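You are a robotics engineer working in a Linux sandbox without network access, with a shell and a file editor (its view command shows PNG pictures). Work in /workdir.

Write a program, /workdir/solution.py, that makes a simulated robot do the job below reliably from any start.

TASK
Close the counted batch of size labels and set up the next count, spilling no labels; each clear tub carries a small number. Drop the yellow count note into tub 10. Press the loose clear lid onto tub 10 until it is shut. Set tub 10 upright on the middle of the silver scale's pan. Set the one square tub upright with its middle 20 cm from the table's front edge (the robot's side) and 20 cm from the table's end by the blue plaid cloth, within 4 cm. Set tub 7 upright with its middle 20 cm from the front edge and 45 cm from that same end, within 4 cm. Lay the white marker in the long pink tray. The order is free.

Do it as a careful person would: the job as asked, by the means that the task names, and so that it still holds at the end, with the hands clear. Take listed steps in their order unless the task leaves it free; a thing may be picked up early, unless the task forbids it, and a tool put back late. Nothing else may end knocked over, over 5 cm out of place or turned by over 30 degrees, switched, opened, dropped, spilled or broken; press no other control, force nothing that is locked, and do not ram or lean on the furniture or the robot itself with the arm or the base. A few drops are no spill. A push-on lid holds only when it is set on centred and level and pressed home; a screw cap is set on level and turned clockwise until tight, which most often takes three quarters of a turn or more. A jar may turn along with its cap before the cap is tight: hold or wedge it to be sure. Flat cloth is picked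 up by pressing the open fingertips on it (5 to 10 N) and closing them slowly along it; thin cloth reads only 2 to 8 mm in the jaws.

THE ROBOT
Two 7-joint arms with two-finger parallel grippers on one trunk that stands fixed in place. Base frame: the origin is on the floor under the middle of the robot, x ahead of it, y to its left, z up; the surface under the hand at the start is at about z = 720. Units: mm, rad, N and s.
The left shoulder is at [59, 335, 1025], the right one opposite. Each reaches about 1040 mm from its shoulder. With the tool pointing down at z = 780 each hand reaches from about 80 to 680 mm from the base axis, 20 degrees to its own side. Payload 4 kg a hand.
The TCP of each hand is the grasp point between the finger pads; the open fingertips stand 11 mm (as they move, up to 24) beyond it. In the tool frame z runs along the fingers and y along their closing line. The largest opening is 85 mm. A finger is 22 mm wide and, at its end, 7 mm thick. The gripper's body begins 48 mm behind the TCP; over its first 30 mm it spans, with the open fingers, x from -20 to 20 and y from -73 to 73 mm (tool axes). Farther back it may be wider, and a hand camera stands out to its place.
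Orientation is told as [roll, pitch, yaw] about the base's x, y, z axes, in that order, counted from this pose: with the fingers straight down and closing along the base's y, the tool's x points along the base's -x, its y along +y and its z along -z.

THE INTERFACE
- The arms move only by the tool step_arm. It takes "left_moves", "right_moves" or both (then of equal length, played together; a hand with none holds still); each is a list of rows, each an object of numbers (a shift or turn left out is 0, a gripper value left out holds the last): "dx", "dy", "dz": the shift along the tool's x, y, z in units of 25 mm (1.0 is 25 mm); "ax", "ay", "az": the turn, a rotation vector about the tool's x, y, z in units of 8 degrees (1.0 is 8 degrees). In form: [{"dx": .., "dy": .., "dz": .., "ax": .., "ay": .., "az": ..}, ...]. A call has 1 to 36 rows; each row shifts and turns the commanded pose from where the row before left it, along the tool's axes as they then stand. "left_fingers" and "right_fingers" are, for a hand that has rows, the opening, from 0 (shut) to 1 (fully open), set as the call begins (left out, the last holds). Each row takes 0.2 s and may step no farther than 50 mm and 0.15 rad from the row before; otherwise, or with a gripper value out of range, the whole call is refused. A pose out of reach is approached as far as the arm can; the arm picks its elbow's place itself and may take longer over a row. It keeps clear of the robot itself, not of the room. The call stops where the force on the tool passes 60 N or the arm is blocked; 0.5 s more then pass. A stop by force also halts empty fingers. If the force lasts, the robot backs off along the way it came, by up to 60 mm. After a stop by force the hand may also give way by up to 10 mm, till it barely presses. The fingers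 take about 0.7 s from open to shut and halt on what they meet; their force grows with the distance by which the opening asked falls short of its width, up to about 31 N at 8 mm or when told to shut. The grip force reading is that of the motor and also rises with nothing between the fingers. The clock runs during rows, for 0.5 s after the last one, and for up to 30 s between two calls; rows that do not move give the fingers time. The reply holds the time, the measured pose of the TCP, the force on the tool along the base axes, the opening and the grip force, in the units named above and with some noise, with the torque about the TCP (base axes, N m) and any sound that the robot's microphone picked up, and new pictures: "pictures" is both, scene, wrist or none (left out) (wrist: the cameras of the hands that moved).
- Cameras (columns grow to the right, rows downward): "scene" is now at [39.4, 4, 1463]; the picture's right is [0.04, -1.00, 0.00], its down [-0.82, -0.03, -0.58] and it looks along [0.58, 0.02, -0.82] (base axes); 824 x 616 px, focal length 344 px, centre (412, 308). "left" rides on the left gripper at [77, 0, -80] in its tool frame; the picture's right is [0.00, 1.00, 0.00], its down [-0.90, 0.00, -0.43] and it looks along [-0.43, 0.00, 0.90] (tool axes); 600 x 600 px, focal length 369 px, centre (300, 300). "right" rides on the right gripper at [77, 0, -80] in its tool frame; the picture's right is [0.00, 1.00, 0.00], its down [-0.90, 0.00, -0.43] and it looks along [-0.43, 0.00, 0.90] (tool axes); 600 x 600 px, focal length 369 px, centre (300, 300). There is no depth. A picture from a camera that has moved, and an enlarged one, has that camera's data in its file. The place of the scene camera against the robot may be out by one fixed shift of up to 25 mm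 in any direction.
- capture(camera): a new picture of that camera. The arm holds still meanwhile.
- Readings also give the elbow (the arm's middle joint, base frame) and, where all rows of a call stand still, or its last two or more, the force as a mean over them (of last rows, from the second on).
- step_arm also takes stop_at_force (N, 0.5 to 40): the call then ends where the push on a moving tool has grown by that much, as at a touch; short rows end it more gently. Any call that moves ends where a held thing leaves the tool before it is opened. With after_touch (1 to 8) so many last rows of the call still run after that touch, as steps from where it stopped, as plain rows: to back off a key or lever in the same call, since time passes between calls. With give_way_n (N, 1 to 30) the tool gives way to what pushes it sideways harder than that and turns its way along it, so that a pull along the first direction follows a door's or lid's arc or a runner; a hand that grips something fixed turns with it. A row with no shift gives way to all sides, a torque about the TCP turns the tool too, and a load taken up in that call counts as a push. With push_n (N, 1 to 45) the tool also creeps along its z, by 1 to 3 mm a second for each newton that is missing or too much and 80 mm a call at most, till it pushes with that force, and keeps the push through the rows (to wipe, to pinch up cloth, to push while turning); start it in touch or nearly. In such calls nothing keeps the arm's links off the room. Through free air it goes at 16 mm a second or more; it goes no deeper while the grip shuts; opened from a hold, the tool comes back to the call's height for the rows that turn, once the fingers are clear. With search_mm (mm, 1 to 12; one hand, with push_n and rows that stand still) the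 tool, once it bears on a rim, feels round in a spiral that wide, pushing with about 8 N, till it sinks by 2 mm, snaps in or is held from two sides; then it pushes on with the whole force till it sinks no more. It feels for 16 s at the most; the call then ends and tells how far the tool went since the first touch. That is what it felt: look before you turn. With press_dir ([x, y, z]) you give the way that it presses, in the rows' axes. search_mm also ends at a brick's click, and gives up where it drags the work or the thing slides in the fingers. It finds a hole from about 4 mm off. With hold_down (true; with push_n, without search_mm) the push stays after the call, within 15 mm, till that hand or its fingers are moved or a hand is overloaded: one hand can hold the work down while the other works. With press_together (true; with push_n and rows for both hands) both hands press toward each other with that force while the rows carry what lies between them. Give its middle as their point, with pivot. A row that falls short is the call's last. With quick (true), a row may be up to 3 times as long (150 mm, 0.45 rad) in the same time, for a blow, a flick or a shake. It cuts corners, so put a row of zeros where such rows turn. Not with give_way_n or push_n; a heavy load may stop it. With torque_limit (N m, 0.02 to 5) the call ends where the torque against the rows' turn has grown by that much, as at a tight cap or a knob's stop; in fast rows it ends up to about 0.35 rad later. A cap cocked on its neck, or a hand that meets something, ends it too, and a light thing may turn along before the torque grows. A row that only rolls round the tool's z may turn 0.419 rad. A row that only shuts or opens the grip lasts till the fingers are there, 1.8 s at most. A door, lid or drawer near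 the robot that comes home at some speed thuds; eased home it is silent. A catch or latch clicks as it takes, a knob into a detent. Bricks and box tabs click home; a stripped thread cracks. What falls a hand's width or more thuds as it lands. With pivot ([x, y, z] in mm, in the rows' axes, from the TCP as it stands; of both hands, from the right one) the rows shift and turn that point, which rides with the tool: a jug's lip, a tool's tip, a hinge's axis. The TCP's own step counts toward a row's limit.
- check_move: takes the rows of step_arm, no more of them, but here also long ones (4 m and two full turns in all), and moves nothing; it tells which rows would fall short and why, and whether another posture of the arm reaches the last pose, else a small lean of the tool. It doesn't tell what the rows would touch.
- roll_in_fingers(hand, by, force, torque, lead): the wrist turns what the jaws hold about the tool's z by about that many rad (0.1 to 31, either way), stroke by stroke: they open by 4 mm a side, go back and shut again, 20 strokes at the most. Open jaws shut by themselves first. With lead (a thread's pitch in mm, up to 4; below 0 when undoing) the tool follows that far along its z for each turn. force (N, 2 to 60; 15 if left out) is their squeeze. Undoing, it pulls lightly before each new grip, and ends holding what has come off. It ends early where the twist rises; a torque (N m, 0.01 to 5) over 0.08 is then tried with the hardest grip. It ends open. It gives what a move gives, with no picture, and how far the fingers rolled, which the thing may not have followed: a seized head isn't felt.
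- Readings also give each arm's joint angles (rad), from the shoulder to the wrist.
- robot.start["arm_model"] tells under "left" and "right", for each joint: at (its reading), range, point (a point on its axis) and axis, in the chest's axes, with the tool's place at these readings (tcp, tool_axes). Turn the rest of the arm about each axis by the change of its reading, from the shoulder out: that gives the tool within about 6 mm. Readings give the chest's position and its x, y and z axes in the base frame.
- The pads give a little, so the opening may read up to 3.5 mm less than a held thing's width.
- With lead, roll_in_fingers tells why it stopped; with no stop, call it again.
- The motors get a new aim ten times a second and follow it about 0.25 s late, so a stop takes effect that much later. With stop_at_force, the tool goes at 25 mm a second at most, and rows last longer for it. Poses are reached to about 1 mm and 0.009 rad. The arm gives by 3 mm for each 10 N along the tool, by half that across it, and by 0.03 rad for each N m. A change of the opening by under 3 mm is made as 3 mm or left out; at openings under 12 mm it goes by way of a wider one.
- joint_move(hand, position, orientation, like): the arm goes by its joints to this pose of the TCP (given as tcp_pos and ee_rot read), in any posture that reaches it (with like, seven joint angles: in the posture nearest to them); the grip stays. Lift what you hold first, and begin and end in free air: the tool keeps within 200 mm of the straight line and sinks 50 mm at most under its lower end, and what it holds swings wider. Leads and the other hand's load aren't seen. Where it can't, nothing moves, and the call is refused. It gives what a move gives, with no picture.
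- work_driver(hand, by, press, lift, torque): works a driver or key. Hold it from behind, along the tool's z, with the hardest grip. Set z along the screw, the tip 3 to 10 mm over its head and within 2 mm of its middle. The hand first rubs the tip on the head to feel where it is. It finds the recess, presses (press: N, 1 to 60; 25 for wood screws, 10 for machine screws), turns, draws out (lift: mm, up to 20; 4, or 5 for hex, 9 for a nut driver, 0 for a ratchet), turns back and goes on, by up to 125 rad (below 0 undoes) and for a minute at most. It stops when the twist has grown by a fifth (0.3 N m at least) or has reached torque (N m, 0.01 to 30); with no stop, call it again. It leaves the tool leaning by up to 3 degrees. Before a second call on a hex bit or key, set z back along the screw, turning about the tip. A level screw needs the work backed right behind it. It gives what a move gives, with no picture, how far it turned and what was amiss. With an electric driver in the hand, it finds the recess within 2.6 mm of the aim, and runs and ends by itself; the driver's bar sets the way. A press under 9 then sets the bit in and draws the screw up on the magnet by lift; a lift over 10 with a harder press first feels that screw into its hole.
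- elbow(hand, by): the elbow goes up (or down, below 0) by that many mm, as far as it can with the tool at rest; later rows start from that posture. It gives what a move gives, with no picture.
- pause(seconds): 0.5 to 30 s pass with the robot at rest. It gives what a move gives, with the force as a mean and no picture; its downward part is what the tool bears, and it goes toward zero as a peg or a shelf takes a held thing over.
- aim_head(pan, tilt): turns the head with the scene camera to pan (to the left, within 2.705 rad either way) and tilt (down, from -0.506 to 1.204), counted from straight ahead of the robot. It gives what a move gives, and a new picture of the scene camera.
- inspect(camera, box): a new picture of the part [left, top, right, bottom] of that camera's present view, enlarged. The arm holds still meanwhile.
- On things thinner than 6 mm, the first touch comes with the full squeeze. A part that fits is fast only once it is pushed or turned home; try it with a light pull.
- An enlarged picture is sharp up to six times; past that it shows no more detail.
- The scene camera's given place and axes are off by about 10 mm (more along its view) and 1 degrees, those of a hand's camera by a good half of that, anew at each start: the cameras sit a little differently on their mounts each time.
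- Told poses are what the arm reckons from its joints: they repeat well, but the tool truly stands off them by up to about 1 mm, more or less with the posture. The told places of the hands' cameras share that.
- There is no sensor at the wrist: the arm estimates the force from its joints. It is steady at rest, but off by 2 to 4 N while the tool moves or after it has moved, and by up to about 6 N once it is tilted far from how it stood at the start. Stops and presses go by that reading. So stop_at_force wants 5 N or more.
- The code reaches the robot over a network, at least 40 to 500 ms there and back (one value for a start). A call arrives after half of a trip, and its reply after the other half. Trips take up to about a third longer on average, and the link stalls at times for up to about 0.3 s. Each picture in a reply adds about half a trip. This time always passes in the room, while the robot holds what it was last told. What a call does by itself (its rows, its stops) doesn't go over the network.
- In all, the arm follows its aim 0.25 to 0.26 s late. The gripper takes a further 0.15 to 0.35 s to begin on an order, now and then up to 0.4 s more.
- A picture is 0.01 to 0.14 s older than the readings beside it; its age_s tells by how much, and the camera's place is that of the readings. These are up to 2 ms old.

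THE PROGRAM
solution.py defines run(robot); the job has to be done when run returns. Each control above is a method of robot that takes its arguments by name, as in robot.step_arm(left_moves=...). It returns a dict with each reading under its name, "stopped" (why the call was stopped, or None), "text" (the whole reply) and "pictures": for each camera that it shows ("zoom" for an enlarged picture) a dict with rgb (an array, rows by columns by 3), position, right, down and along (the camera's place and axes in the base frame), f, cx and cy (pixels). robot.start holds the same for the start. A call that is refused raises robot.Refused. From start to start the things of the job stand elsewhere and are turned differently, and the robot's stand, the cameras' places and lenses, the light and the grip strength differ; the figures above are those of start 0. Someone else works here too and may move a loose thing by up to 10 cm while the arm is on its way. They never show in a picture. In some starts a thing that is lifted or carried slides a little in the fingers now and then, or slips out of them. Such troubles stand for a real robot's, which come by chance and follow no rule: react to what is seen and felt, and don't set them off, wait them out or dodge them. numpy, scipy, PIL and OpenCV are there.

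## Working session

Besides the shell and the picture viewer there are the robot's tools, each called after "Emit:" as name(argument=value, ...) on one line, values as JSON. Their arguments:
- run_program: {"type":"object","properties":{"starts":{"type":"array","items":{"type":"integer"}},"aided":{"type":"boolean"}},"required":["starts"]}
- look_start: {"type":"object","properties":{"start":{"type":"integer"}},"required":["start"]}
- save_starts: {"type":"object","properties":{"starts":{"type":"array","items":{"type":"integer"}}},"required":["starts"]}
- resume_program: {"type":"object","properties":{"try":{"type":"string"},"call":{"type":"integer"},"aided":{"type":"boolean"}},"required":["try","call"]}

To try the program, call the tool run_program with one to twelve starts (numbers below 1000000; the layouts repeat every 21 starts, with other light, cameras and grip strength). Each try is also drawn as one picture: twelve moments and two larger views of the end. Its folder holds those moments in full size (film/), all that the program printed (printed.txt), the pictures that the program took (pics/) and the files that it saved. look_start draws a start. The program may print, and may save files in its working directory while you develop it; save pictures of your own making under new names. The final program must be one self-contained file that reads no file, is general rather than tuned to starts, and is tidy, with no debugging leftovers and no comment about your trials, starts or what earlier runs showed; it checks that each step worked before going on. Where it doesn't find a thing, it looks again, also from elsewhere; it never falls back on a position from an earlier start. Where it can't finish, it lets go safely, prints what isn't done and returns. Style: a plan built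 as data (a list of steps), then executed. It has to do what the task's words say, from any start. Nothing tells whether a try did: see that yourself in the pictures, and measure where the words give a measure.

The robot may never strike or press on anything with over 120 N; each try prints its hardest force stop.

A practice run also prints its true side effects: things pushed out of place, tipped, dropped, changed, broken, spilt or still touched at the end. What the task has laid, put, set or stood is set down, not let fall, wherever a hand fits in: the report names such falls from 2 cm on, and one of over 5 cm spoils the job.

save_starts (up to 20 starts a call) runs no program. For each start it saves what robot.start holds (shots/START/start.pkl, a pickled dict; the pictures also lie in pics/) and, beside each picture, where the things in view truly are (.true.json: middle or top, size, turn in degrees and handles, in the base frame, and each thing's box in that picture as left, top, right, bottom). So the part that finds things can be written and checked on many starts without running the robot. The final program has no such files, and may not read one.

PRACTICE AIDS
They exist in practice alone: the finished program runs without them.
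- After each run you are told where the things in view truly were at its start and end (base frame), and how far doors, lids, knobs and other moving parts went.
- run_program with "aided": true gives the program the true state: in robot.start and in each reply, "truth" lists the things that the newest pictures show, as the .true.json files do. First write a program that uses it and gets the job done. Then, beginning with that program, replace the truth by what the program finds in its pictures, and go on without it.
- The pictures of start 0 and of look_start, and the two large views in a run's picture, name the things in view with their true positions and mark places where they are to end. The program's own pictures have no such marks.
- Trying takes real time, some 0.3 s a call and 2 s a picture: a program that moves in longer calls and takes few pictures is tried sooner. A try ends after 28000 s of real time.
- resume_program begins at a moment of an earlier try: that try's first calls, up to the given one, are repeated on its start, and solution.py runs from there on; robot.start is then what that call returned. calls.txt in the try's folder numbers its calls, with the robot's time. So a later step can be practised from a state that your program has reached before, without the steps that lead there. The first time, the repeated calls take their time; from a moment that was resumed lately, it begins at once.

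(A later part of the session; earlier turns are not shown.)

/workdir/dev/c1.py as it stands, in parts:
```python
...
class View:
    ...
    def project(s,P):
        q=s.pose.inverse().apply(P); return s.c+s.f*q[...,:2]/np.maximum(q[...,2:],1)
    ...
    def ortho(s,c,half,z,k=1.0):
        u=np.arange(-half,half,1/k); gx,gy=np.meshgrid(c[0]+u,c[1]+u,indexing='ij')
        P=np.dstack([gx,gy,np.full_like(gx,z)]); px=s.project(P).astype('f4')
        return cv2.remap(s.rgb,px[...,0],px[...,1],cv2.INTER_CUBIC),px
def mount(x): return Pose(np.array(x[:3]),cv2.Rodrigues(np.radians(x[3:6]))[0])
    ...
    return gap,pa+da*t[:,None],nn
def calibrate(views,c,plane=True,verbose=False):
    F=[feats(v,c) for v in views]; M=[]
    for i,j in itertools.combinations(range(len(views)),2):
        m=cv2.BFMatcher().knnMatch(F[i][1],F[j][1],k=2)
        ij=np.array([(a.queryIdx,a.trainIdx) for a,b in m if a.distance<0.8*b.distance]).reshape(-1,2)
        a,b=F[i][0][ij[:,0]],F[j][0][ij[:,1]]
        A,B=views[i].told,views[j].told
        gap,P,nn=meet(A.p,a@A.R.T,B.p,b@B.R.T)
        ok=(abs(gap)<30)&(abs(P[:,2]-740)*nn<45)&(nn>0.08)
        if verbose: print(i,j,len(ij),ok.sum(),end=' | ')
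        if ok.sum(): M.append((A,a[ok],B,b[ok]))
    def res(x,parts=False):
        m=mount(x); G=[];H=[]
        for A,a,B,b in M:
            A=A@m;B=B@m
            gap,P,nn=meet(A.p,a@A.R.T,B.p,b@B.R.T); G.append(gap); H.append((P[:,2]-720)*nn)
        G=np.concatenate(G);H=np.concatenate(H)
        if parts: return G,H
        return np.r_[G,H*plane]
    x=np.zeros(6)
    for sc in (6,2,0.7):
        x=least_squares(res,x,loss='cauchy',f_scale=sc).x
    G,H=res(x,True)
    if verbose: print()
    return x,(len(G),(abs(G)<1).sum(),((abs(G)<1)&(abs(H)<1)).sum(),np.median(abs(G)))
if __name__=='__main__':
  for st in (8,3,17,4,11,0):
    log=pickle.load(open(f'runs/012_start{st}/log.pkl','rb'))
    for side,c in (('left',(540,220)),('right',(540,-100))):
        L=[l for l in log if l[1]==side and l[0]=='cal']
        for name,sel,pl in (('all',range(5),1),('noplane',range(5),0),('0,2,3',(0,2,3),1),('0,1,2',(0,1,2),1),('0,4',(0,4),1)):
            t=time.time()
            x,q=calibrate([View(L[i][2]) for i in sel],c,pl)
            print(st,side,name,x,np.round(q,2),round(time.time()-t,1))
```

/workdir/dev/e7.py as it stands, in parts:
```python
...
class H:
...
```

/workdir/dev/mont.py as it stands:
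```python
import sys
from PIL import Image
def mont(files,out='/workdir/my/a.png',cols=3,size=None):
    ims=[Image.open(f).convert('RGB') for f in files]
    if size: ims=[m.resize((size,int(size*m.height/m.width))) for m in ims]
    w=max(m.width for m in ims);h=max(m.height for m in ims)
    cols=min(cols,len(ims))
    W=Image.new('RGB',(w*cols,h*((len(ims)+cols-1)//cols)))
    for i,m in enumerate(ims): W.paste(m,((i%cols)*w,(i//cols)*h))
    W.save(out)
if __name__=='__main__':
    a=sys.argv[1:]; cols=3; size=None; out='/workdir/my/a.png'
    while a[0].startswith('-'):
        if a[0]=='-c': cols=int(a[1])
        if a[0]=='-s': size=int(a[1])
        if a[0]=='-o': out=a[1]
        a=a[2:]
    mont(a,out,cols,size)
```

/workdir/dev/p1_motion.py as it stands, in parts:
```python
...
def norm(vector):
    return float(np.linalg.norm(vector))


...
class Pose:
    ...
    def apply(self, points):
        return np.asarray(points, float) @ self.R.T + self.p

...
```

```bash
cd /workdir; python3 - <<'EOF'
s=open('dev/c1.py').read()
s=s.replace("G.append(gap); H.append((P[:,2]-720)*nn)","k=300/np.linalg.norm(A.on0-A.p,axis=1) if 0 else 1; G.append(gap*k); H.append((P[:,2]-720)*nn*k)")
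s=s.replace("x=least_squares(res,x,loss='cauchy',f_scale=sc).x","x=least_squares(res,x,loss='cauchy',f_scale=sc,bounds=(-LIM,LIM),x_scale=LIM).x")
s=s.replace("def calibrate(","LIM=np.array([20,20,25,3,3,3.])\ndef calibrate(")
open('dev/c1.py','w').write(s)
EOF
python3 dev/c1.py
```

```text
8 left all [-1.82 -4.93 25.   -0.33 -0.45 -0.66] [693.   373.   261.     0.81] 1.4
8 left noplane [-1.94 -4.48 25.   -0.34 -0.41 -0.78] [693.   376.   250.     0.78] 1.3
8 left 0,2,3 [-1.1  -5.18 25.   -0.39 -0.56 -0.71] [226.   138.    95.     0.55] 0.7
8 left 0,1,2 [-0.43 -4.72 25.   -0.29 -0.8  -0.07] [251.   170.   133.     0.38] 0.6
8 left 0,4 [-1.56 -4.17 25.   -0.18 -0.51 -0.58] [53.   23.   21.    1.71] 0.4
8 right all [-3.15 -5.14 25.    0.57  0.04 -0.69] [1271.    725.    344.      0.71] 1.2
8 right noplane [-2.81 -4.69 25.    0.59 -0.04 -0.6 ] [1271.    724.    329.      0.72] 1.2
8 right 0,2,3 [-4.32 -5.13 25.    0.54  0.41 -1.93] [398.   236.   124.     0.69] 0.6
8 right 0,1,2 [-1.98 -6.11 25.    0.45 -0.28 -0.19] [392.   233.   109.     0.53] 0.6
8 right 0,4 [-2.89 -5.77 25.    0.41  0.04 -1.19] [101.    44.    29.     1.16] 0.4
3 left all [ 7.74 -3.93 25.   -0.06 -0.11  0.31] [1111.    740.    519.      0.46] 1.3
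3 left noplane [ 7.68 -4.02 25.   -0.06 -0.08  0.22] [1111.    739.    515.      0.46] 1.3
3 left 0,2,3 [ 7.61 -3.5  25.    0.02 -0.08  0.22] [356.   271.   196.     0.31] 0.7
3 left 0,1,2 [ 9.5  -3.14 25.    0.06 -0.53  0.89] [281.   203.   138.     0.41] 0.7
3 left 0,4 [ 2.78 -3.71 25.    0.05  1.35 -3.  ] [80.   45.   43.    0.69] 0.4
3 right all [-3.01 -2.23 25.    0.29  0.14 -0.58] [1547.   1008.    809.      0.45] 1.2
3 right noplane [-3.47 -2.4  25.    0.27  0.32 -1.13] [1547.   1002.    804.      0.43] 1.3
3 right 0,2,3 [-2.5  -3.51 25.    0.07  0.02 -0.4 ] [464.   284.   246.     0.53] 0.6
3 right 0,1,2 [ 0.44 -3.31 25.    0.08 -0.76  0.88] [389.   274.   200.     0.36] 0.6
3 right 0,4 [ 2.89 -2.84 25.    0.16 -1.49  2.5 ] [137.    89.    75.     0.29] 0.4
17 left all [ 9.36  3.86 25.   -0.03 -0.84  0.81] [895.  583.  335.    0.5] 1.3
17 left noplane [ 9.46  3.93 25.   -0.03 -0.85  0.77] [895.  584.  330.    0.5] 1.3
17 left 0,2,3 [ 9.12  3.81 25.   -0.02 -0.73  0.46] [293.   202.   116.     0.35] 0.7
17 left 0,1,2 [11.19  4.21 25.    0.02 -1.25  1.29] [301.   208.   106.     0.43] 0.7
17 left 0,4 [ 1.38  2.41 25.   -0.27  1.37 -3.  ] [43.   23.   19.    0.85] 0.4
17 right all [ 1.68 -2.04 25.    0.07  0.36  0.19] [1180.    722.    574.      0.53] 1.3
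17 right noplane [ 1.68 -1.91 25.    0.06  0.37  0.08] [1180.    724.    554.      0.51] 1.4
17 right 0,2,3 [ 1.34 -2.02 25.    0.08  0.47 -0.15] [343.   219.   181.     0.54] 0.7
17 right 0,1,2 [ 2.4  -2.97 25.   -0.09  0.17  0.55] [294.   193.   145.     0.47] 0.7
17 right 0,4 [-0.99 -1.99 25.    0.08  1.1  -1.27] [92.   58.   52.    0.37] 0.4
4 left all [ -6.   -10.17  25.     0.43   0.31   0.55] [1266.    711.    571.      0.72] 1.4
4 left noplane [-5.98 -9.46 25.    0.49  0.33  0.49] [1266.    714.    525.      0.69] 1.4
4 left 0,2,3 [-6.33 -9.75 25.    0.49  0.39  0.34] [424.   251.   207.     0.61] 0.7
4 left 0,1,2 [ -5.69 -10.02  25.     0.5    0.22   0.78] [362.   218.   173.     0.52] 0.6
4 left 0,4 [ -1.56 -10.86  25.     0.34  -0.83   3.  ] [107.    57.    47.     0.92] 0.4
4 right all [ 0.22 -2.34 25.   -0.03 -0.47  0.75] [1334.    818.    544.      0.57] 1.4
4 right noplane [ 0.89 -1.82 25.    0.04 -0.65  1.02] [1334.    840.    559.      0.57] 1.7
4 right 0,2,3 [ 0.62 -2.36 25.   -0.03 -0.55  0.77] [472.   323.   224.     0.48] 0.7
4 right 0,1,2 [ 1.1  -2.25 25.    0.   -0.65  0.88] [407.   255.   178.     0.57] 0.6
4 right 0,4 [ 2.49 -1.55 25.    0.11 -1.2   2.41] [109.    73.    52.     0.29] 0.4
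11 left all [ 4.63 -0.84 25.    0.12 -0.11 -0.53] [1499.    872.    718.      0.61] 1.3
11 left noplane [ 4.53 -0.42 25.    0.17 -0.08 -0.58] [1499.    872.    706.      0.61] 1.4
11 left 0,2,3 [ 5.08 -0.94 25.    0.1  -0.24 -0.17] [455.   271.   222.     0.58] 0.7
11 left 0,1,2 [ 4.05 -1.05 25.    0.12  0.08 -0.88] [449.   326.   249.     0.31] 0.7
11 left 0,4 [ 0.9  -1.45 25.   -0.    0.92 -2.16] [84.   44.   40.    0.91] 0.4
11 right all [-4.48 -6.6  25.    0.19  0.33  0.43] [1319.    819.    556.      0.51] 1.5
11 right noplane [-4.35 -6.34 25.    0.21  0.32  0.36] [1319.   824.   543.     0.5] 1.5
11 right 0,2,3 [-4.6  -6.78 25.    0.15  0.47 -0.39] [402.   254.   178.     0.43] 0.7
11 right 0,1,2 [-3.53 -7.12 25.    0.12  0.12  0.6 ] [389.   255.   162.     0.41] 0.7
11 right 0,4 [ 1.84 -7.6  25.   -0.04 -1.29  2.99] [101.    71.    59.     0.36] 0.4
0 left all [ 5.78 -5.6  25.    0.28 -0.29  0.15] [960.   630.   291.     0.51] 1.3
0 left noplane [ 5.5  -5.52 25.    0.26 -0.22  0.04] [960.   633.   297.     0.49] 1.4
0 left 0,2,3 [ 6.54 -5.09 25.    0.38 -0.4   0.1 ] [335.  228.  107.    0.5] 0.7
0 left 0,1,2 [ 6.57 -4.79 25.    0.45 -0.51  0.66] [274.   188.   100.     0.39] 0.7
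0 left 0,4 [ 5.96 -5.33 25.    0.3  -0.33  0.14] [68.   40.   25.    0.59] 0.4
0 right all [-3.29 -2.5  25.   -0.1   0.01  1.06] [1453.    946.    711.      0.52] 1.4
0 right noplane [-3.14 -2.44 25.   -0.12 -0.    0.95] [1453.    948.    704.      0.51] 1.5
0 right 0,2,3 [-4.11 -2.66 25.   -0.13  0.36 -0.22] [472.   314.   239.     0.43] 0.7
0 right 0,1,2 [-0.08 -2.85 25.   -0.15 -0.75  1.93] [362.   224.   179.     0.56] 0.7
0 right 0,4 [-9.44 -1.84 25.   -0.07  1.83 -3.  ] [114.    94.    67.     0.22] 0.4
```

```bash
cd /workdir; python3 - <<'EOF'
s=open('dev/c1.py').read()
s=s[:s.index("if __name__")]+'''
if __name__=='__main__':
  for st in (8,3,17,4,11,0):
    log=pickle.load(open(f'runs/012_start{st}/log.pkl','rb'))
    for side,c in (('left',(540,220)),('right',(540,-100))):
        L=[l for l in log if l[1]==side]; n=len(L)
        for name,sel,pl in (('all',range(n),1),('noplane',range(n),0),('0,3,4,-1',(0,3,4,n-1),1),('0,2,-1',(0,2,n-1),1),('0,3,-1',(0,3,n-1),1)):
            t=time.time()
            x,q=calibrate([View(L[i][2]) for i in sel],c,pl)
            print(st,side,name.ljust(9),x,np.round(q,2),round(time.time()-t,1))
'''
open('dev/c1.py','w').write(s)
EOF
python3 dev/c1.py
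```

```text
8 left all       [-0.97 -1.8   1.06 -0.33 -0.7  -0.11] [1627.    950.    683.      0.66] 2.7
8 left noplane   [-0.74 -1.21 -0.35 -0.35 -0.74 -0.08] [1627.    959.    608.      0.64] 2.1
8 left 0,3,4,-1  [-0.29 -1.53  0.82 -0.3  -0.76 -0.17] [417.   267.   209.     0.58] 0.9
8 left 0,2,-1    [-0.8  -2.52  1.05 -0.37 -0.72 -0.11] [274.   181.   139.     0.47] 0.7
8 left 0,3,-1    [-0.31 -1.83  1.05 -0.32 -0.77 -0.16] [259.  179.  151.    0.4] 0.6
8 right all       [-3.24 -0.7  -8.27  0.57 -0.01 -0.7 ] [2816.   1548.    836.      0.76] 2.6
8 right noplane   [-3.33 -0.23 -8.93  0.58  0.   -0.7 ] [2816.   1553.    818.      0.77] 2.6
8 right 0,3,4,-1  [-2.91 -1.34 -7.93  0.5  -0.07 -0.73] [505.   251.   131.     1.03] 0.9
8 right 0,2,-1    [-5.96 -2.36 -6.08  0.53  0.34 -0.35] [252.   163.   100.     0.47] 0.6
8 right 0,3,-1    [-3.59 -1.38 -7.69  0.55  0.02 -0.67] [232.   114.    69.     1.01] 0.7
3 left all       [ 8.11 -2.6  15.47 -0.06 -0.15  0.41] [2085.   1402.    952.      0.47] 2.3
3 left noplane   [ 8.22 -2.76 15.7  -0.08 -0.16  0.41] [2085.   1406.    956.      0.47] 2.2
3 left 0,3,4,-1  [ 8.24 -2.68 15.08 -0.07 -0.15  0.39] [438.   309.   196.     0.41] 0.9
3 left 0,2,-1    [ 7.96 -2.36 15.36 -0.05 -0.14  0.4 ] [237.   175.   111.     0.44] 0.7
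3 left 0,3,-1    [ 8.5  -2.33 14.83 -0.01 -0.17  0.37] [259.   178.   107.     0.43] 0.7
3 right all       [ -2.81   2.42 -10.03   0.2    0.04  -0.5 ] [3461.   2194.   1732.      0.52] 2.6
3 right noplane   [-2.77  2.08 -9.4   0.2   0.03 -0.52] [3461.  2189.  1674.     0.5] 2.6
3 right 0,3,4,-1  [-3.31  1.58 -8.92  0.14  0.11 -0.42] [656.   402.   309.     0.55] 0.9
3 right 0,2,-1    [-4.25  2.96 -9.75  0.31  0.21 -0.29] [227.   151.   125.     0.46] 0.6
3 right 0,3,-1    [-2.98  2.13 -9.52  0.18  0.05 -0.47] [246.   154.   106.     0.46] 0.6
17 left all       [ 9.52  5.58 13.32 -0.06 -0.76  0.64] [1826.   1229.    665.      0.45] 2.2
17 left noplane   [ 9.68  5.59 13.31 -0.07 -0.79  0.63] [1826.   1229.    662.      0.45] 2.2
17 left 0,3,4,-1  [ 9.57  5.51 12.45 -0.1  -0.77  0.7 ] [382.   263.   133.     0.48] 0.9
17 left 0,2,-1    [ 9.16  6.45 12.47  0.02 -0.68  0.68] [262.   178.    84.     0.45] 0.6
17 left 0,3,-1    [ 9.82  5.98 10.47 -0.02 -0.73  0.75] [222.   159.    79.     0.46] 0.6
17 right all       [ 1.67  1.88 -4.22  0.03  0.38  0.22] [2732.   1675.   1323.      0.52] 2.6
17 right noplane   [ 1.65  2.11 -4.82  0.03  0.38  0.22] [2732.   1675.   1297.      0.51] 2.5
17 right 0,3,4,-1  [ 2.28  1.53 -4.28 -0.03  0.3   0.12] [569.   369.   296.     0.39] 0.9
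17 right 0,2,-1    [ 2.02  1.21 -4.13 -0.05  0.35  0.17] [214.  129.  102.    0.5] 0.6
17 right 0,3,-1    [ 1.78  1.77 -4.29  0.02  0.37  0.18] [218.   141.   102.     0.34] 0.6
4 left all       [-7.06 -6.64 -4.11  0.46  0.4   0.43] [2538.   1468.   1164.      0.69] 2.1
4 left noplane   [-6.91 -5.92 -5.18  0.5   0.38  0.44] [2538.   1466.   1079.      0.66] 2.0
4 left 0,3,4,-1  [-7.38 -6.27 -4.61  0.49  0.43  0.47] [673.   415.   340.     0.59] 0.8
4 left 0,2,-1    [-7.15 -6.4  -4.41  0.5   0.4   0.44] [323.   203.   166.     0.51] 0.6
4 left 0,3,-1    [-7.25 -6.25 -4.69  0.53  0.42  0.44] [286.   190.   151.     0.46] 0.6
4 right all       [-0.74  1.52 -0.51  0.01 -0.13 -0.25] [3250.   1943.   1280.      0.65] 2.6
4 right noplane   [-0.91  2.01 -1.69  0.01 -0.1  -0.28] [3250.   1945.   1231.      0.64] 2.7
4 right 0,3,4,-1  [-0.24  1.68 -0.61  0.03 -0.21 -0.26] [769.   525.   378.     0.46] 0.9
4 right 0,2,-1    [-2.13  1.76 -0.77  0.12  0.04 -0.05] [269.   183.   123.     0.53] 0.7
4 right 0,3,-1    [-0.58  1.91 -0.86  0.08 -0.17 -0.23] [330.   229.   166.     0.43] 0.6
11 left all       [ 5.54  3.24  3.37  0.26 -0.26 -0.27] [2933.   1803.   1443.      0.57] 2.1
11 left noplane   [ 5.68  3.69  3.13  0.32 -0.28 -0.29] [2933.   1804.   1422.      0.55] 2.1
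11 left 0,3,4,-1  [ 5.08  3.11  3.45  0.24 -0.22 -0.21] [668.   399.   334.     0.58] 0.9
11 left 0,2,-1    [ 4.54  2.74  3.77  0.17 -0.21 -0.17] [474.   337.   257.     0.36] 0.6
11 left 0,3,-1    [ 5.23  3.35  3.27  0.28 -0.22 -0.23] [380.   252.   215.     0.42] 0.6
11 right all       [-4.82 -4.55  3.85  0.07  0.35  0.32] [3120.   1949.   1394.      0.55] 2.6
11 right noplane   [-4.82 -4.4   3.69  0.08  0.35  0.32] [3120.   1953.   1391.      0.55] 2.7
11 right 0,3,4,-1  [-5.38 -4.7   4.15  0.07  0.44  0.4 ] [643.   436.   335.     0.47] 0.9
11 right 0,2,-1    [-6.55 -3.81  3.69  0.17  0.51  0.48] [334.   222.   161.     0.59] 0.6
11 right 0,3,-1    [-6.92 -4.24  4.29  0.17  0.64  0.57] [302.   206.   151.     0.52] 0.6
0 left all       [ 6.56 -2.52  6.06  0.38 -0.39  0.38] [1956.   1326.    709.      0.46] 2.1
0 left noplane   [ 6.84 -2.38  5.68  0.36 -0.44  0.4 ] [1956.   1332.    699.      0.45] 2.1
0 left 0,3,4,-1  [ 6.8  -2.14  5.45  0.42 -0.41  0.36] [547.   371.   224.     0.43] 0.9
0 left 0,2,-1    [ 6.25 -2.57  5.77  0.38 -0.33  0.42] [274.  209.  124.    0.3] 0.7
0 left 0,3,-1    [ 6.45 -2.1   5.22  0.43 -0.35  0.4 ] [257.   176.    99.     0.41] 0.7
0 right all       [-3.51  1.73  2.26  0.06  0.06  0.68] [3299.   2141.   1602.      0.51] 2.6
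0 right noplane   [-3.71  1.74  2.01  0.05  0.09  0.69] [3299.   2134.   1586.      0.51] 2.7
0 right 0,3,4,-1  [-3.32  0.62  3.38 -0.05  0.05  0.67] [732.   492.   361.     0.51] 1.0
0 right 0,2,-1    [-3.27  1.77  2.52  0.1   0.04  0.69] [254.   170.   141.     0.39] 0.6
0 right 0,3,-1    [-3.86  1.43  2.99  0.08  0.11  0.73] [275.   186.   133.     0.47] 0.6
```

```bash
cd /workdir; cat > dev/c2.py <<'EOF'
import sys; sys.path.insert(0,'dev')
from c1 import *
from PIL import Image
mounts={}
for st in (8,3,17,4,11,0):
    log=pickle.load(open(f'runs/012_start{st}/log.pkl','rb'))
    for side,c in (('left',(540,220)),('right',(540,-100))):
        L=[l for l in log if l[1]==side]
        x,q=calibrate([View(l[2]) for l in L],c,1); mounts[st,side]=x
        if side=='left':
            tr=[t for l in L for t in l[5] if t['name']=='count note'][0]; tc=np.mean(tr['own_corners'],0)
            out=[]
            for l in L:
                v=View(l[2],mount(x)); im,_=v.ortho(tc,45,721,4)
                hsv=cv2.cvtColor(im,cv2.COLOR_RGB2HSV); m=((hsv[...,0]>20)&(hsv[...,0]<35)&(hsv[...,1]>120)).astype('u1')
                cs,_=cv2.findContours(m,0,1); cc=max(cs,key=cv2.contourArea); (a,b),(w,h),ang=cv2.minAreaRect(cc)
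                out.append(np.array([tc[0]-45+b/4,tc[1]-45+a/4])-tr['centre'][:2])
            print(st,tc,*out,w/4,h/4)
pickle.dump(mounts,open('dev/mounts.pkl','wb'))
EOF
python3 dev/c2.py
cat > dev/c3.py <<'EOF'
import sys; sys.path.insert(0,'dev')
from c1 import *
from PIL import Image
mounts=pickle.load(open('dev/mounts.pkl','rb'))
st=int(sys.argv[1]); log=pickle.load(open(f'runs/012_start{st}/log.pkl','rb'))
tr={t['name']:t for l in log for t in l[5]}
print({k:(v.get('centre') or v.get('top'),v.get('yaw')) for k,v in tr.items()})
ims=[]
for name,z,idx in (('number 10 tub',778,(0,7,13,11)),):
    for i in idx:
        l=log[i]; v=View(l[2],mount(mounts[st,l[1]])); ims.append(v.ortho(tr[name]['centre'],110,z,2)[0][::-1,::-1])
lid=[k for k in tr if 'lid' in k][0]
for i in (7,8,11,12):
    l=log[i]; v=View(l[2],mount(mounts[st,l[1]])); ims.append(v.ortho(tr[lid]['centre'],110,726,2)[0][::-1,::-1])
for name,z,i in (('square number 8 tub',792,0),('square number 8 tub',792,6),('number 7 tub',764,7),('number 7 tub',764,14)):
    l=log[i]; v=View(l[2],mount(mounts[st,l[1]])); ims.append(v.ortho(tr[name]['centre'],110,z,2)[0][::-1,::-1])
Image.fromarray(np.vstack([np.hstack(ims[k:k+4]) for k in (0,4,8)])).save('my/a.png')
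EOF
python3 dev/c3.py 4
```

```text
8 [590.   309.75 721.  ] [-1.01 -0.51] [-1.  -0.8] [-1.17 -0.67] [-0.85 -1.17] [-0.48 -0.31] [-0.85 -0.98] [-0.95 -1.1 ] 46.23639678955078 44.69269943237305
3 [490. 310. 721.] [-0.39 -0.36] [-0.11 -0.63] [-0.04 -1.26] [ 0.2  -0.88] [ 0.18 -0.69] [-0.03 -0.92] [19.    2.88] 20.0 48.75
17 [490. 310. 721.] [0.82 0.46] [1.08 0.13] [ 1.27 -0.7 ] [ 1.4  -0.25] [ 1.23 -0.01] [ 1.39 -0.17] [22.88  3.38] 14.25 43.75
4 [540. 210. 721.] [-0.21 -0.24] [-0.05 -0.4 ] [-0.07 -0.34] [-0.44 -0.43] [ 0.45 -0.34] [-0.36 -0.19] [ 0.04 -0.53] 46.17879104614258 44.45922088623047
11 [540. 260. 721.] [ 0.1  -0.09] [ 0.01 -0.71] [-0.27 -0.63] [ 0.09 -0.54] [ 0.02 -0.46] [ 0.21 -0.4 ] [ 0.17 -0.28] 45.777130126953125 44.12537384033203
0 [490. 260. 721.] [0.75 0.06] [ 0.79 -0.33] [ 0.7  -0.42] [ 1.17 -0.48] [ 1.17 -0.04] [ 1.34 -0.54] [9.26 2.5 ] 29.149187088012695 44.777801513671875
{'count note': ([540.0, 210.0, 721.0], None), 'number 10 tub': ([564.0, 5.0, 749.0], 91.0), 'kitchen scale pan': ([488.0, -350.0, 738.0], -90.0), 'marker pen': ([734.0, -42.0, 727.0], -37.0), 'pen tray': ([625.0, -285.0, 724.0], -90.0), 'number 7 tub': ([828.0, -134.0, 742.0], -101.0), 'square number 8 tub': ([750.0, 156.0, 756.0], -90.0), 'kitchen scale tare button': ([384.0, -405.0, 739.0], None), 'kitchen scale': ([470.0, -350.0, 729.0], -90.0), 'tub lid': ([500.0, -170.0, 723.0], -90.0), 'long pink tray': ([625.0, -285.0, 725.0], -90.0), 'filled mailing bag': ([720.0, -463.0, 765.0], None), 'count slip': ([626.0, -103.0, 724.0], None), 'xxxl size label': ([706.0, 115.0, 727.0], None), 'xxl size label': ([701.0, 148.0, 727.0], None), 'tape tag': ([683.0, -90.0, 721.0], -72.0), 'eraser': ([754.0, -88.0, 723.0], -57.0), 'stray blank label': ([752.0, -58.0, 721.0], None), 'marker cap':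 ([768.0, 3.0, 728.0], -37.0)}
```

View /workdir/my/a.png

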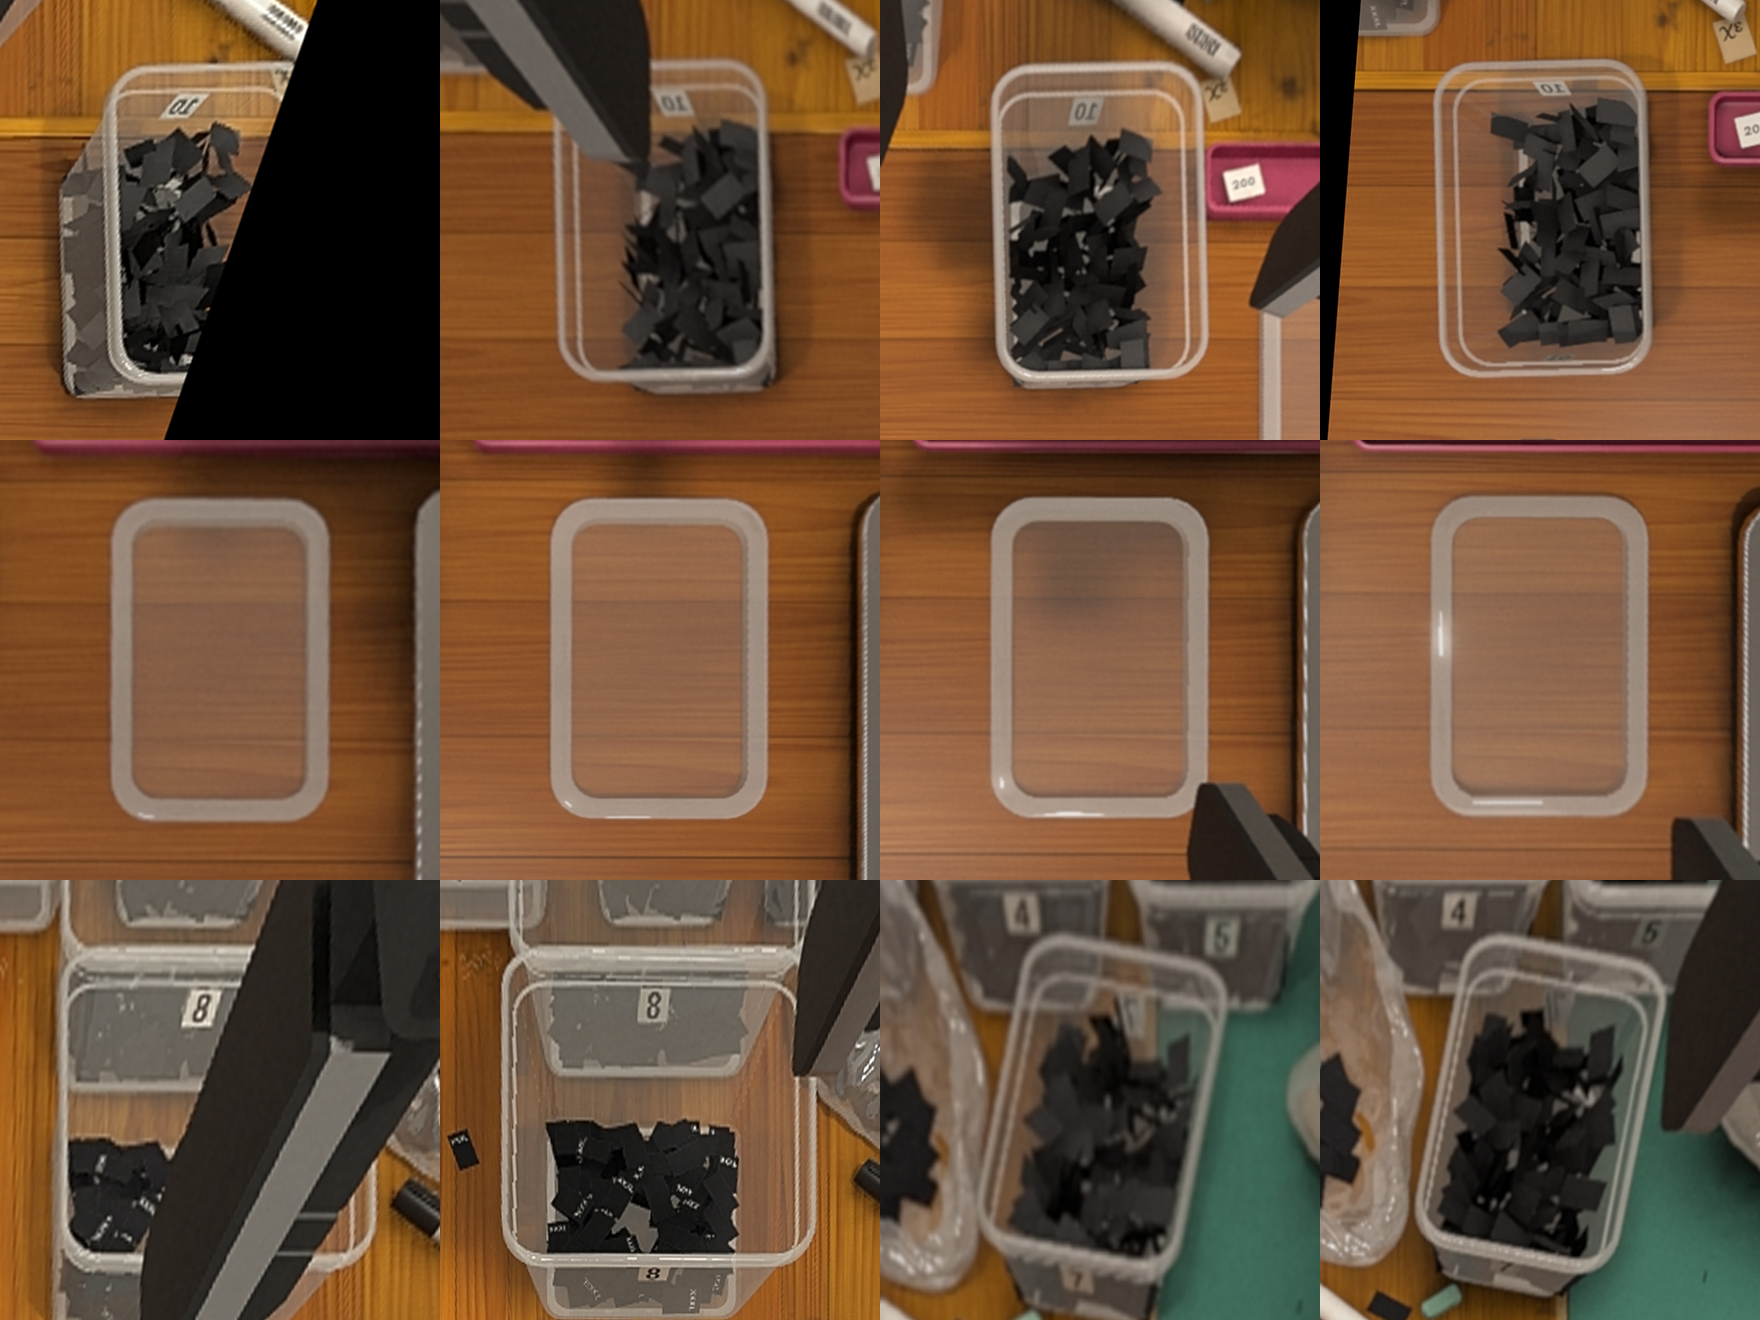

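```bash
cd /workdir; python3 - <<'EOF'
import json,glob
seen={}
for f in sorted(glob.glob('shots/0/pics/*.true.json')):
    t=json.load(open(f))
    t=t['things'] if isinstance(t,dict) else t
    for x in t: seen[x['name']]=x
for k,v in seen.items(): print(k,{a:b for a,b in v.items() if a in('centre','top','size','yaw','foot_top_z')})
EOF
cat > dev/c4.py <<'EOF'
import sys; sys.path.insert(0,'dev')
from c1 import *
from PIL import Image
mounts=pickle.load(open('dev/mounts.pkl','rb'))
def tipz(w): return 11+np.sqrt(57.5**2-(37-(85-w)/2)**2)-44
ims=[]
for st,i in ((4,11),(3,1),(8,12)):
    log=pickle.load(open(f'runs/012_start{st}/log.pkl','rb'))
    l=log[i]; v=View(l[2],mount(mounts[st,l[1]])); T=Pose(l[3],l[4]); im=v.rgb.copy(); w=85;tz=tipz(w)
    for s in (-1,1):
        pts=[(x,s*y,z) for x in (-11,11) for y,z in ((w/2,tz),(w/2+7,tz),(w/2,tz-38),(w/2+22,tz-38))]
        px=v.project(T.apply(pts)); cv2.polylines(im,[cv2.convexHull(px.astype('i4'))],True,(0,255,0),1)
        pts=[(x,s*y,z) for x in (-20,20) for y,z in ((w/2,tz-38),(w/2+28,tz-38),(0,-55),(73,-55),(0,-80),(73,-80))]
        px=v.project(T.apply(pts)); cv2.polylines(im,[cv2.convexHull(px.astype('i4'))],True,(255,0,0),1)
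    ims.append(im)
Image.fromarray(np.hstack(ims)).save('my/a.png')
EOF
python3 dev/c4.py; ls runs/009_start10/pics runs/010_start10/pics runs/011_start8/pics | grep png | tr '\n' ' '
```

```text
count note {'centre': [490.0, 260.0, 721.0]}
number 10 tub {'centre': [490.0, 40.0, 749.0], 'size': [107.0, 159.0, 58.0], 'yaw': -90.0, 'foot_top_z': [720.0, 778.0]}
kitchen scale pan {'top': [438.0, -300.0, 738.0], 'size': [146.0, 140.0], 'yaw': -90.0}
marker pen {'centre': [684.0, 8.0, 727.0], 'size': [14.0, 14.0, 129.0], 'yaw': -37.0, 'foot_top_z': [718.0, 737.0]}
pen tray {'top': [575.0, -299.0, 724.0], 'size': [412.0, 35.0], 'yaw': 92.0}
number 7 tub {'centre': [778.0, -84.0, 742.0], 'size': [105.0, 158.0, 44.0], 'yaw': -101.0, 'foot_top_z': [720.0, 764.0]}
square number 8 tub {'centre': [700.0, 206.0, 756.0], 'size': [159.0, 159.0, 72.0], 'yaw': -90.0, 'foot_top_z': [720.0, 792.0]}
xxxl size label {'centre': [659.0, 199.0, 729.0]}
xxl size label {'centre': [651.0, 198.0, 727.0]}
000_left.png 000_right.png 000_scene.png 005_right.png 007_right.png 009_right.png 013_right.png 016_right.png 019_right.png 027_right.png 029_right.png 031_right.png 032_right.png 040_right.png 043_right.png 046_right.png 050_right.png 055_right.png 057_right.png 059_right.png 062_right.png 064_right.png 000_left.png 000_right.png 000_scene.png 006_right.png 013_right.png 019_left.png 021_left.png 024_left.png 026_left.png 030_left.png 033_left.png 038_left.png 040_left.png 042_left.png 046_left.png 049_left.png 055_right.png 058_right.png 061_right.png 062_scene.png 064_right.png 067_right.png 070_right.png 
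```

View /workdir/my/a.png

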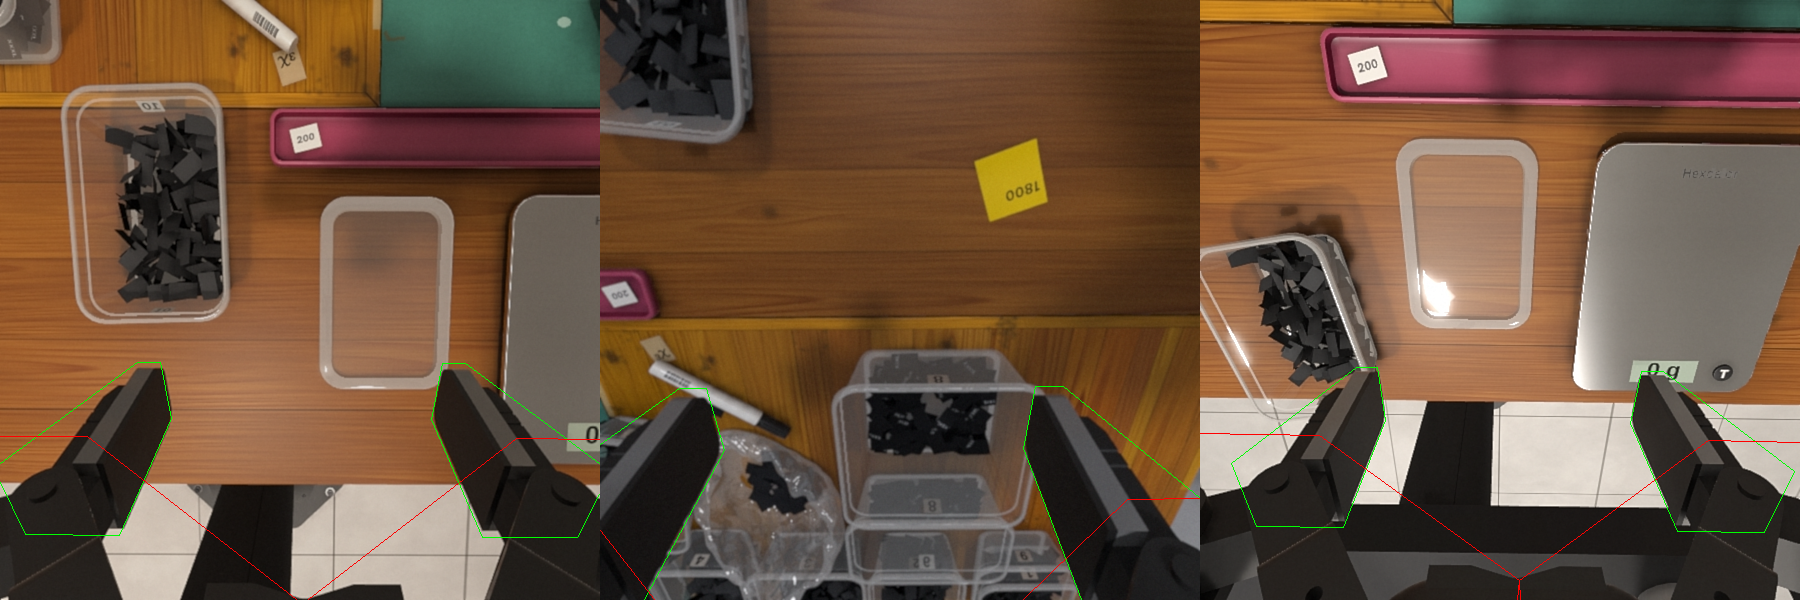

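```bash
cd /workdir; P=runs/010_start10/pics; ls $P/*.png | tr '\n' ' '; python3 dev/mont.py -c 4 -s 450 $P/013_right.png $P/027_right.png $P/029_right.png $P/031_right.png $P/032_right.png $P/040_right.png $P/043_right.png $P/046_right.png $P/050_right.png $P/055_right.png $P/062_right.png $P/064_right.png; cat dev/e6.py
```

```text
runs/010_start10/pics/032_right.png runs/010_start10/pics/040_right.png runs/010_start10/pics/043_right.png runs/010_start10/pics/046_right.png runs/010_start10/pics/050_right.png runs/010_start10/pics/055_right.png runs/010_start10/pics/057_right.png runs/010_start10/pics/059_right.png runs/010_start10/pics/062_right.png runs/010_start10/pics/064_right.png def wall(c,n_deg,half,top,slope,lean,yawrel,depth=20):
    n=rot(Z,n_deg)@X; t=np.cross(Z,n)
    R=rot(t,slope)@rot(n,lean)@ori(n_deg+yawrel)
    tipp=np.array([c[0],c[1],top])+n*half+R[:,2]*depth
    return tipp-24.2*R[:,2],R
def run(robot):
    r=Rob(robot); r.verbose=0
    h="left"
    g,R=wall([487,70],279,50,778,11,0,-270);r.go("right",g-70*R[:,2],R,fingers=28/85);r.go("right",g,R,step=10);r.grip("right",0);r.go("right",g+[0,0,40],R,step=10);show(r,"right","number 10 tub");r.go("right",g+[51,-320,40],R,step=20);r.go("right",g+[51,-320,10],R,step=4,stop_at_force=5);r.grip("right",28,2);r.go("right",g+[51,-335,100],R,step=20);show(r,"right","number 10 tub")
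    r.go('right',[420,-330,950],ori(0))
    g,R=wall([800,256],180,76,792,8,0,-90)
    r.go(h,g-70*R[:,2],R,fingers=28/85)
    r.go(h,g,R,step=10,stop_at_force=8)
    r.grip(h,0); show(r,h,'square number 8 tub')
    r.go(h,g+[-10,0,20],R,step=8); show(r,h,'square number 8 tub')
    e=g+[-220,94,0]
    r.go(h,e+[0,0,20],R,step=20); show(r,h,'square number 8 tub')
    r.go(h,e+[0,0,-8],R,step=4,stop_at_force=5); show(r,h,'square number 8 tub')
    r.grip(h,28,2); p,_=r.pose(h); r.go(h,p-70*R[:,2],R,step=15); show(r,h,'square number 8 tub')
    # marker
    a=rot(Z,53)@X
    R=rot(a,-15)@ori(53); print(R[:,2])
    g=np.array([784,58,727.])-R[:,2]*(24.3-3.5)
    r.go(h,[600,200,950],R)
    r.go(h,g-120*R[:,2],R); show(r,h,'marker pen','stray blank label')
    r.go(h,g-20*R[:,2],R,fingers=26/85)
    r.go(h,g,R,step=5,stop_at_force=6)
    r.grip(h,0); show(r,h,'marker pen','stray blank label')
    r.go(h,g+[0,0,30],R,step=8); show(r,h,'marker pen')
    R=rot(Y,-8)@ori(90)
    e=np.array([675,-140,731.])-R[:,2]*(24.3-3.5)
    r.go(h,e+[0,0,30],R,step=20); show(r,h,'marker pen')
    r.go(h,e+[0,0,-5],R,step=4,stop_at_force=5); show(r,h,'marker pen')
    r.grip(h,19,2); p,_=r.pose(h); r.go(h,p+[0,0,100],R,step=15); show(r,h,'marker pen','long pink tray')
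    r.go(h,[450,330,950],ori(60))
    h='right'
    g,R=wall([878,-34],169,76,764,11,-25,-270); print(R[:,2])
    r.go(h,[600,-200,900],R,fingers=28/85)
    r.go(h,g-70*R[:,2],R,fingers=28/85); show(r,h,'number 7 tub')
    r.go(h,g,R,step=10,stop_at_force=8)
    r.grip(h,0); show(r,h,'number 7 tub')
    r.go(h,g+[-5,0,25],R,step=8); show(r,h,'number 7 tub');r.cap('scene')
    e=g+[-298,134,0]
    r.go(h,e+[0,0,25],R,step=20); show(r,h,'number 7 tub')
    r.go(h,e+[0,0,-8],R,step=4,stop_at_force=5); show(r,h,'number 7 tub')
    r.grip(h,28,2); p,_=r.pose(h); r.go(h,p-70*R[:,2],R,step=15); show(r,h,'number 7 tub')Traceback (most recent call last):
  File "/workdir/dev/mont.py", line 18, in <module>
    mont(a,out,cols,size)
    ~~~~^^^^^^^^^^^^^^^^^
  File "/workdir/dev/mont.py", line 4, in mont
    ims=[Image.open(f).convert('RGB') for f in files]
         ~~~~~~~~~~^^^
    fp = builtins.open(filename, "rb")
FileNotFoundError: [Errno 2] No such file or directory: 'runs/010_start10/pics/013_right.png'
```

View /workdir/my/a.png

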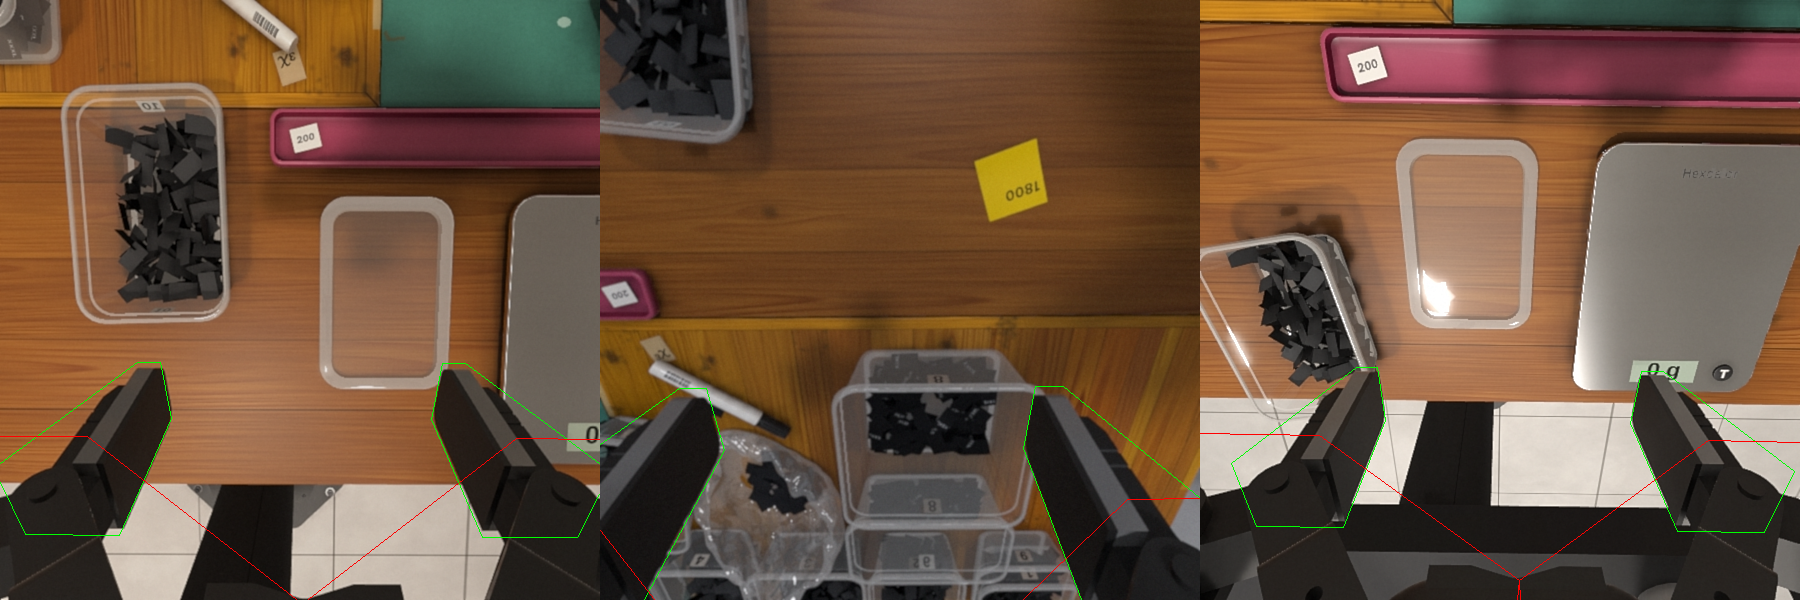

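```bash
cd /workdir; P=runs/010_start10/pics; python3 dev/mont.py -c 4 -s 450 $P/*_right.png runs/011_start8/pics/058_right.png runs/011_start8/pics/021_left.png
```

```text
(no output)
```

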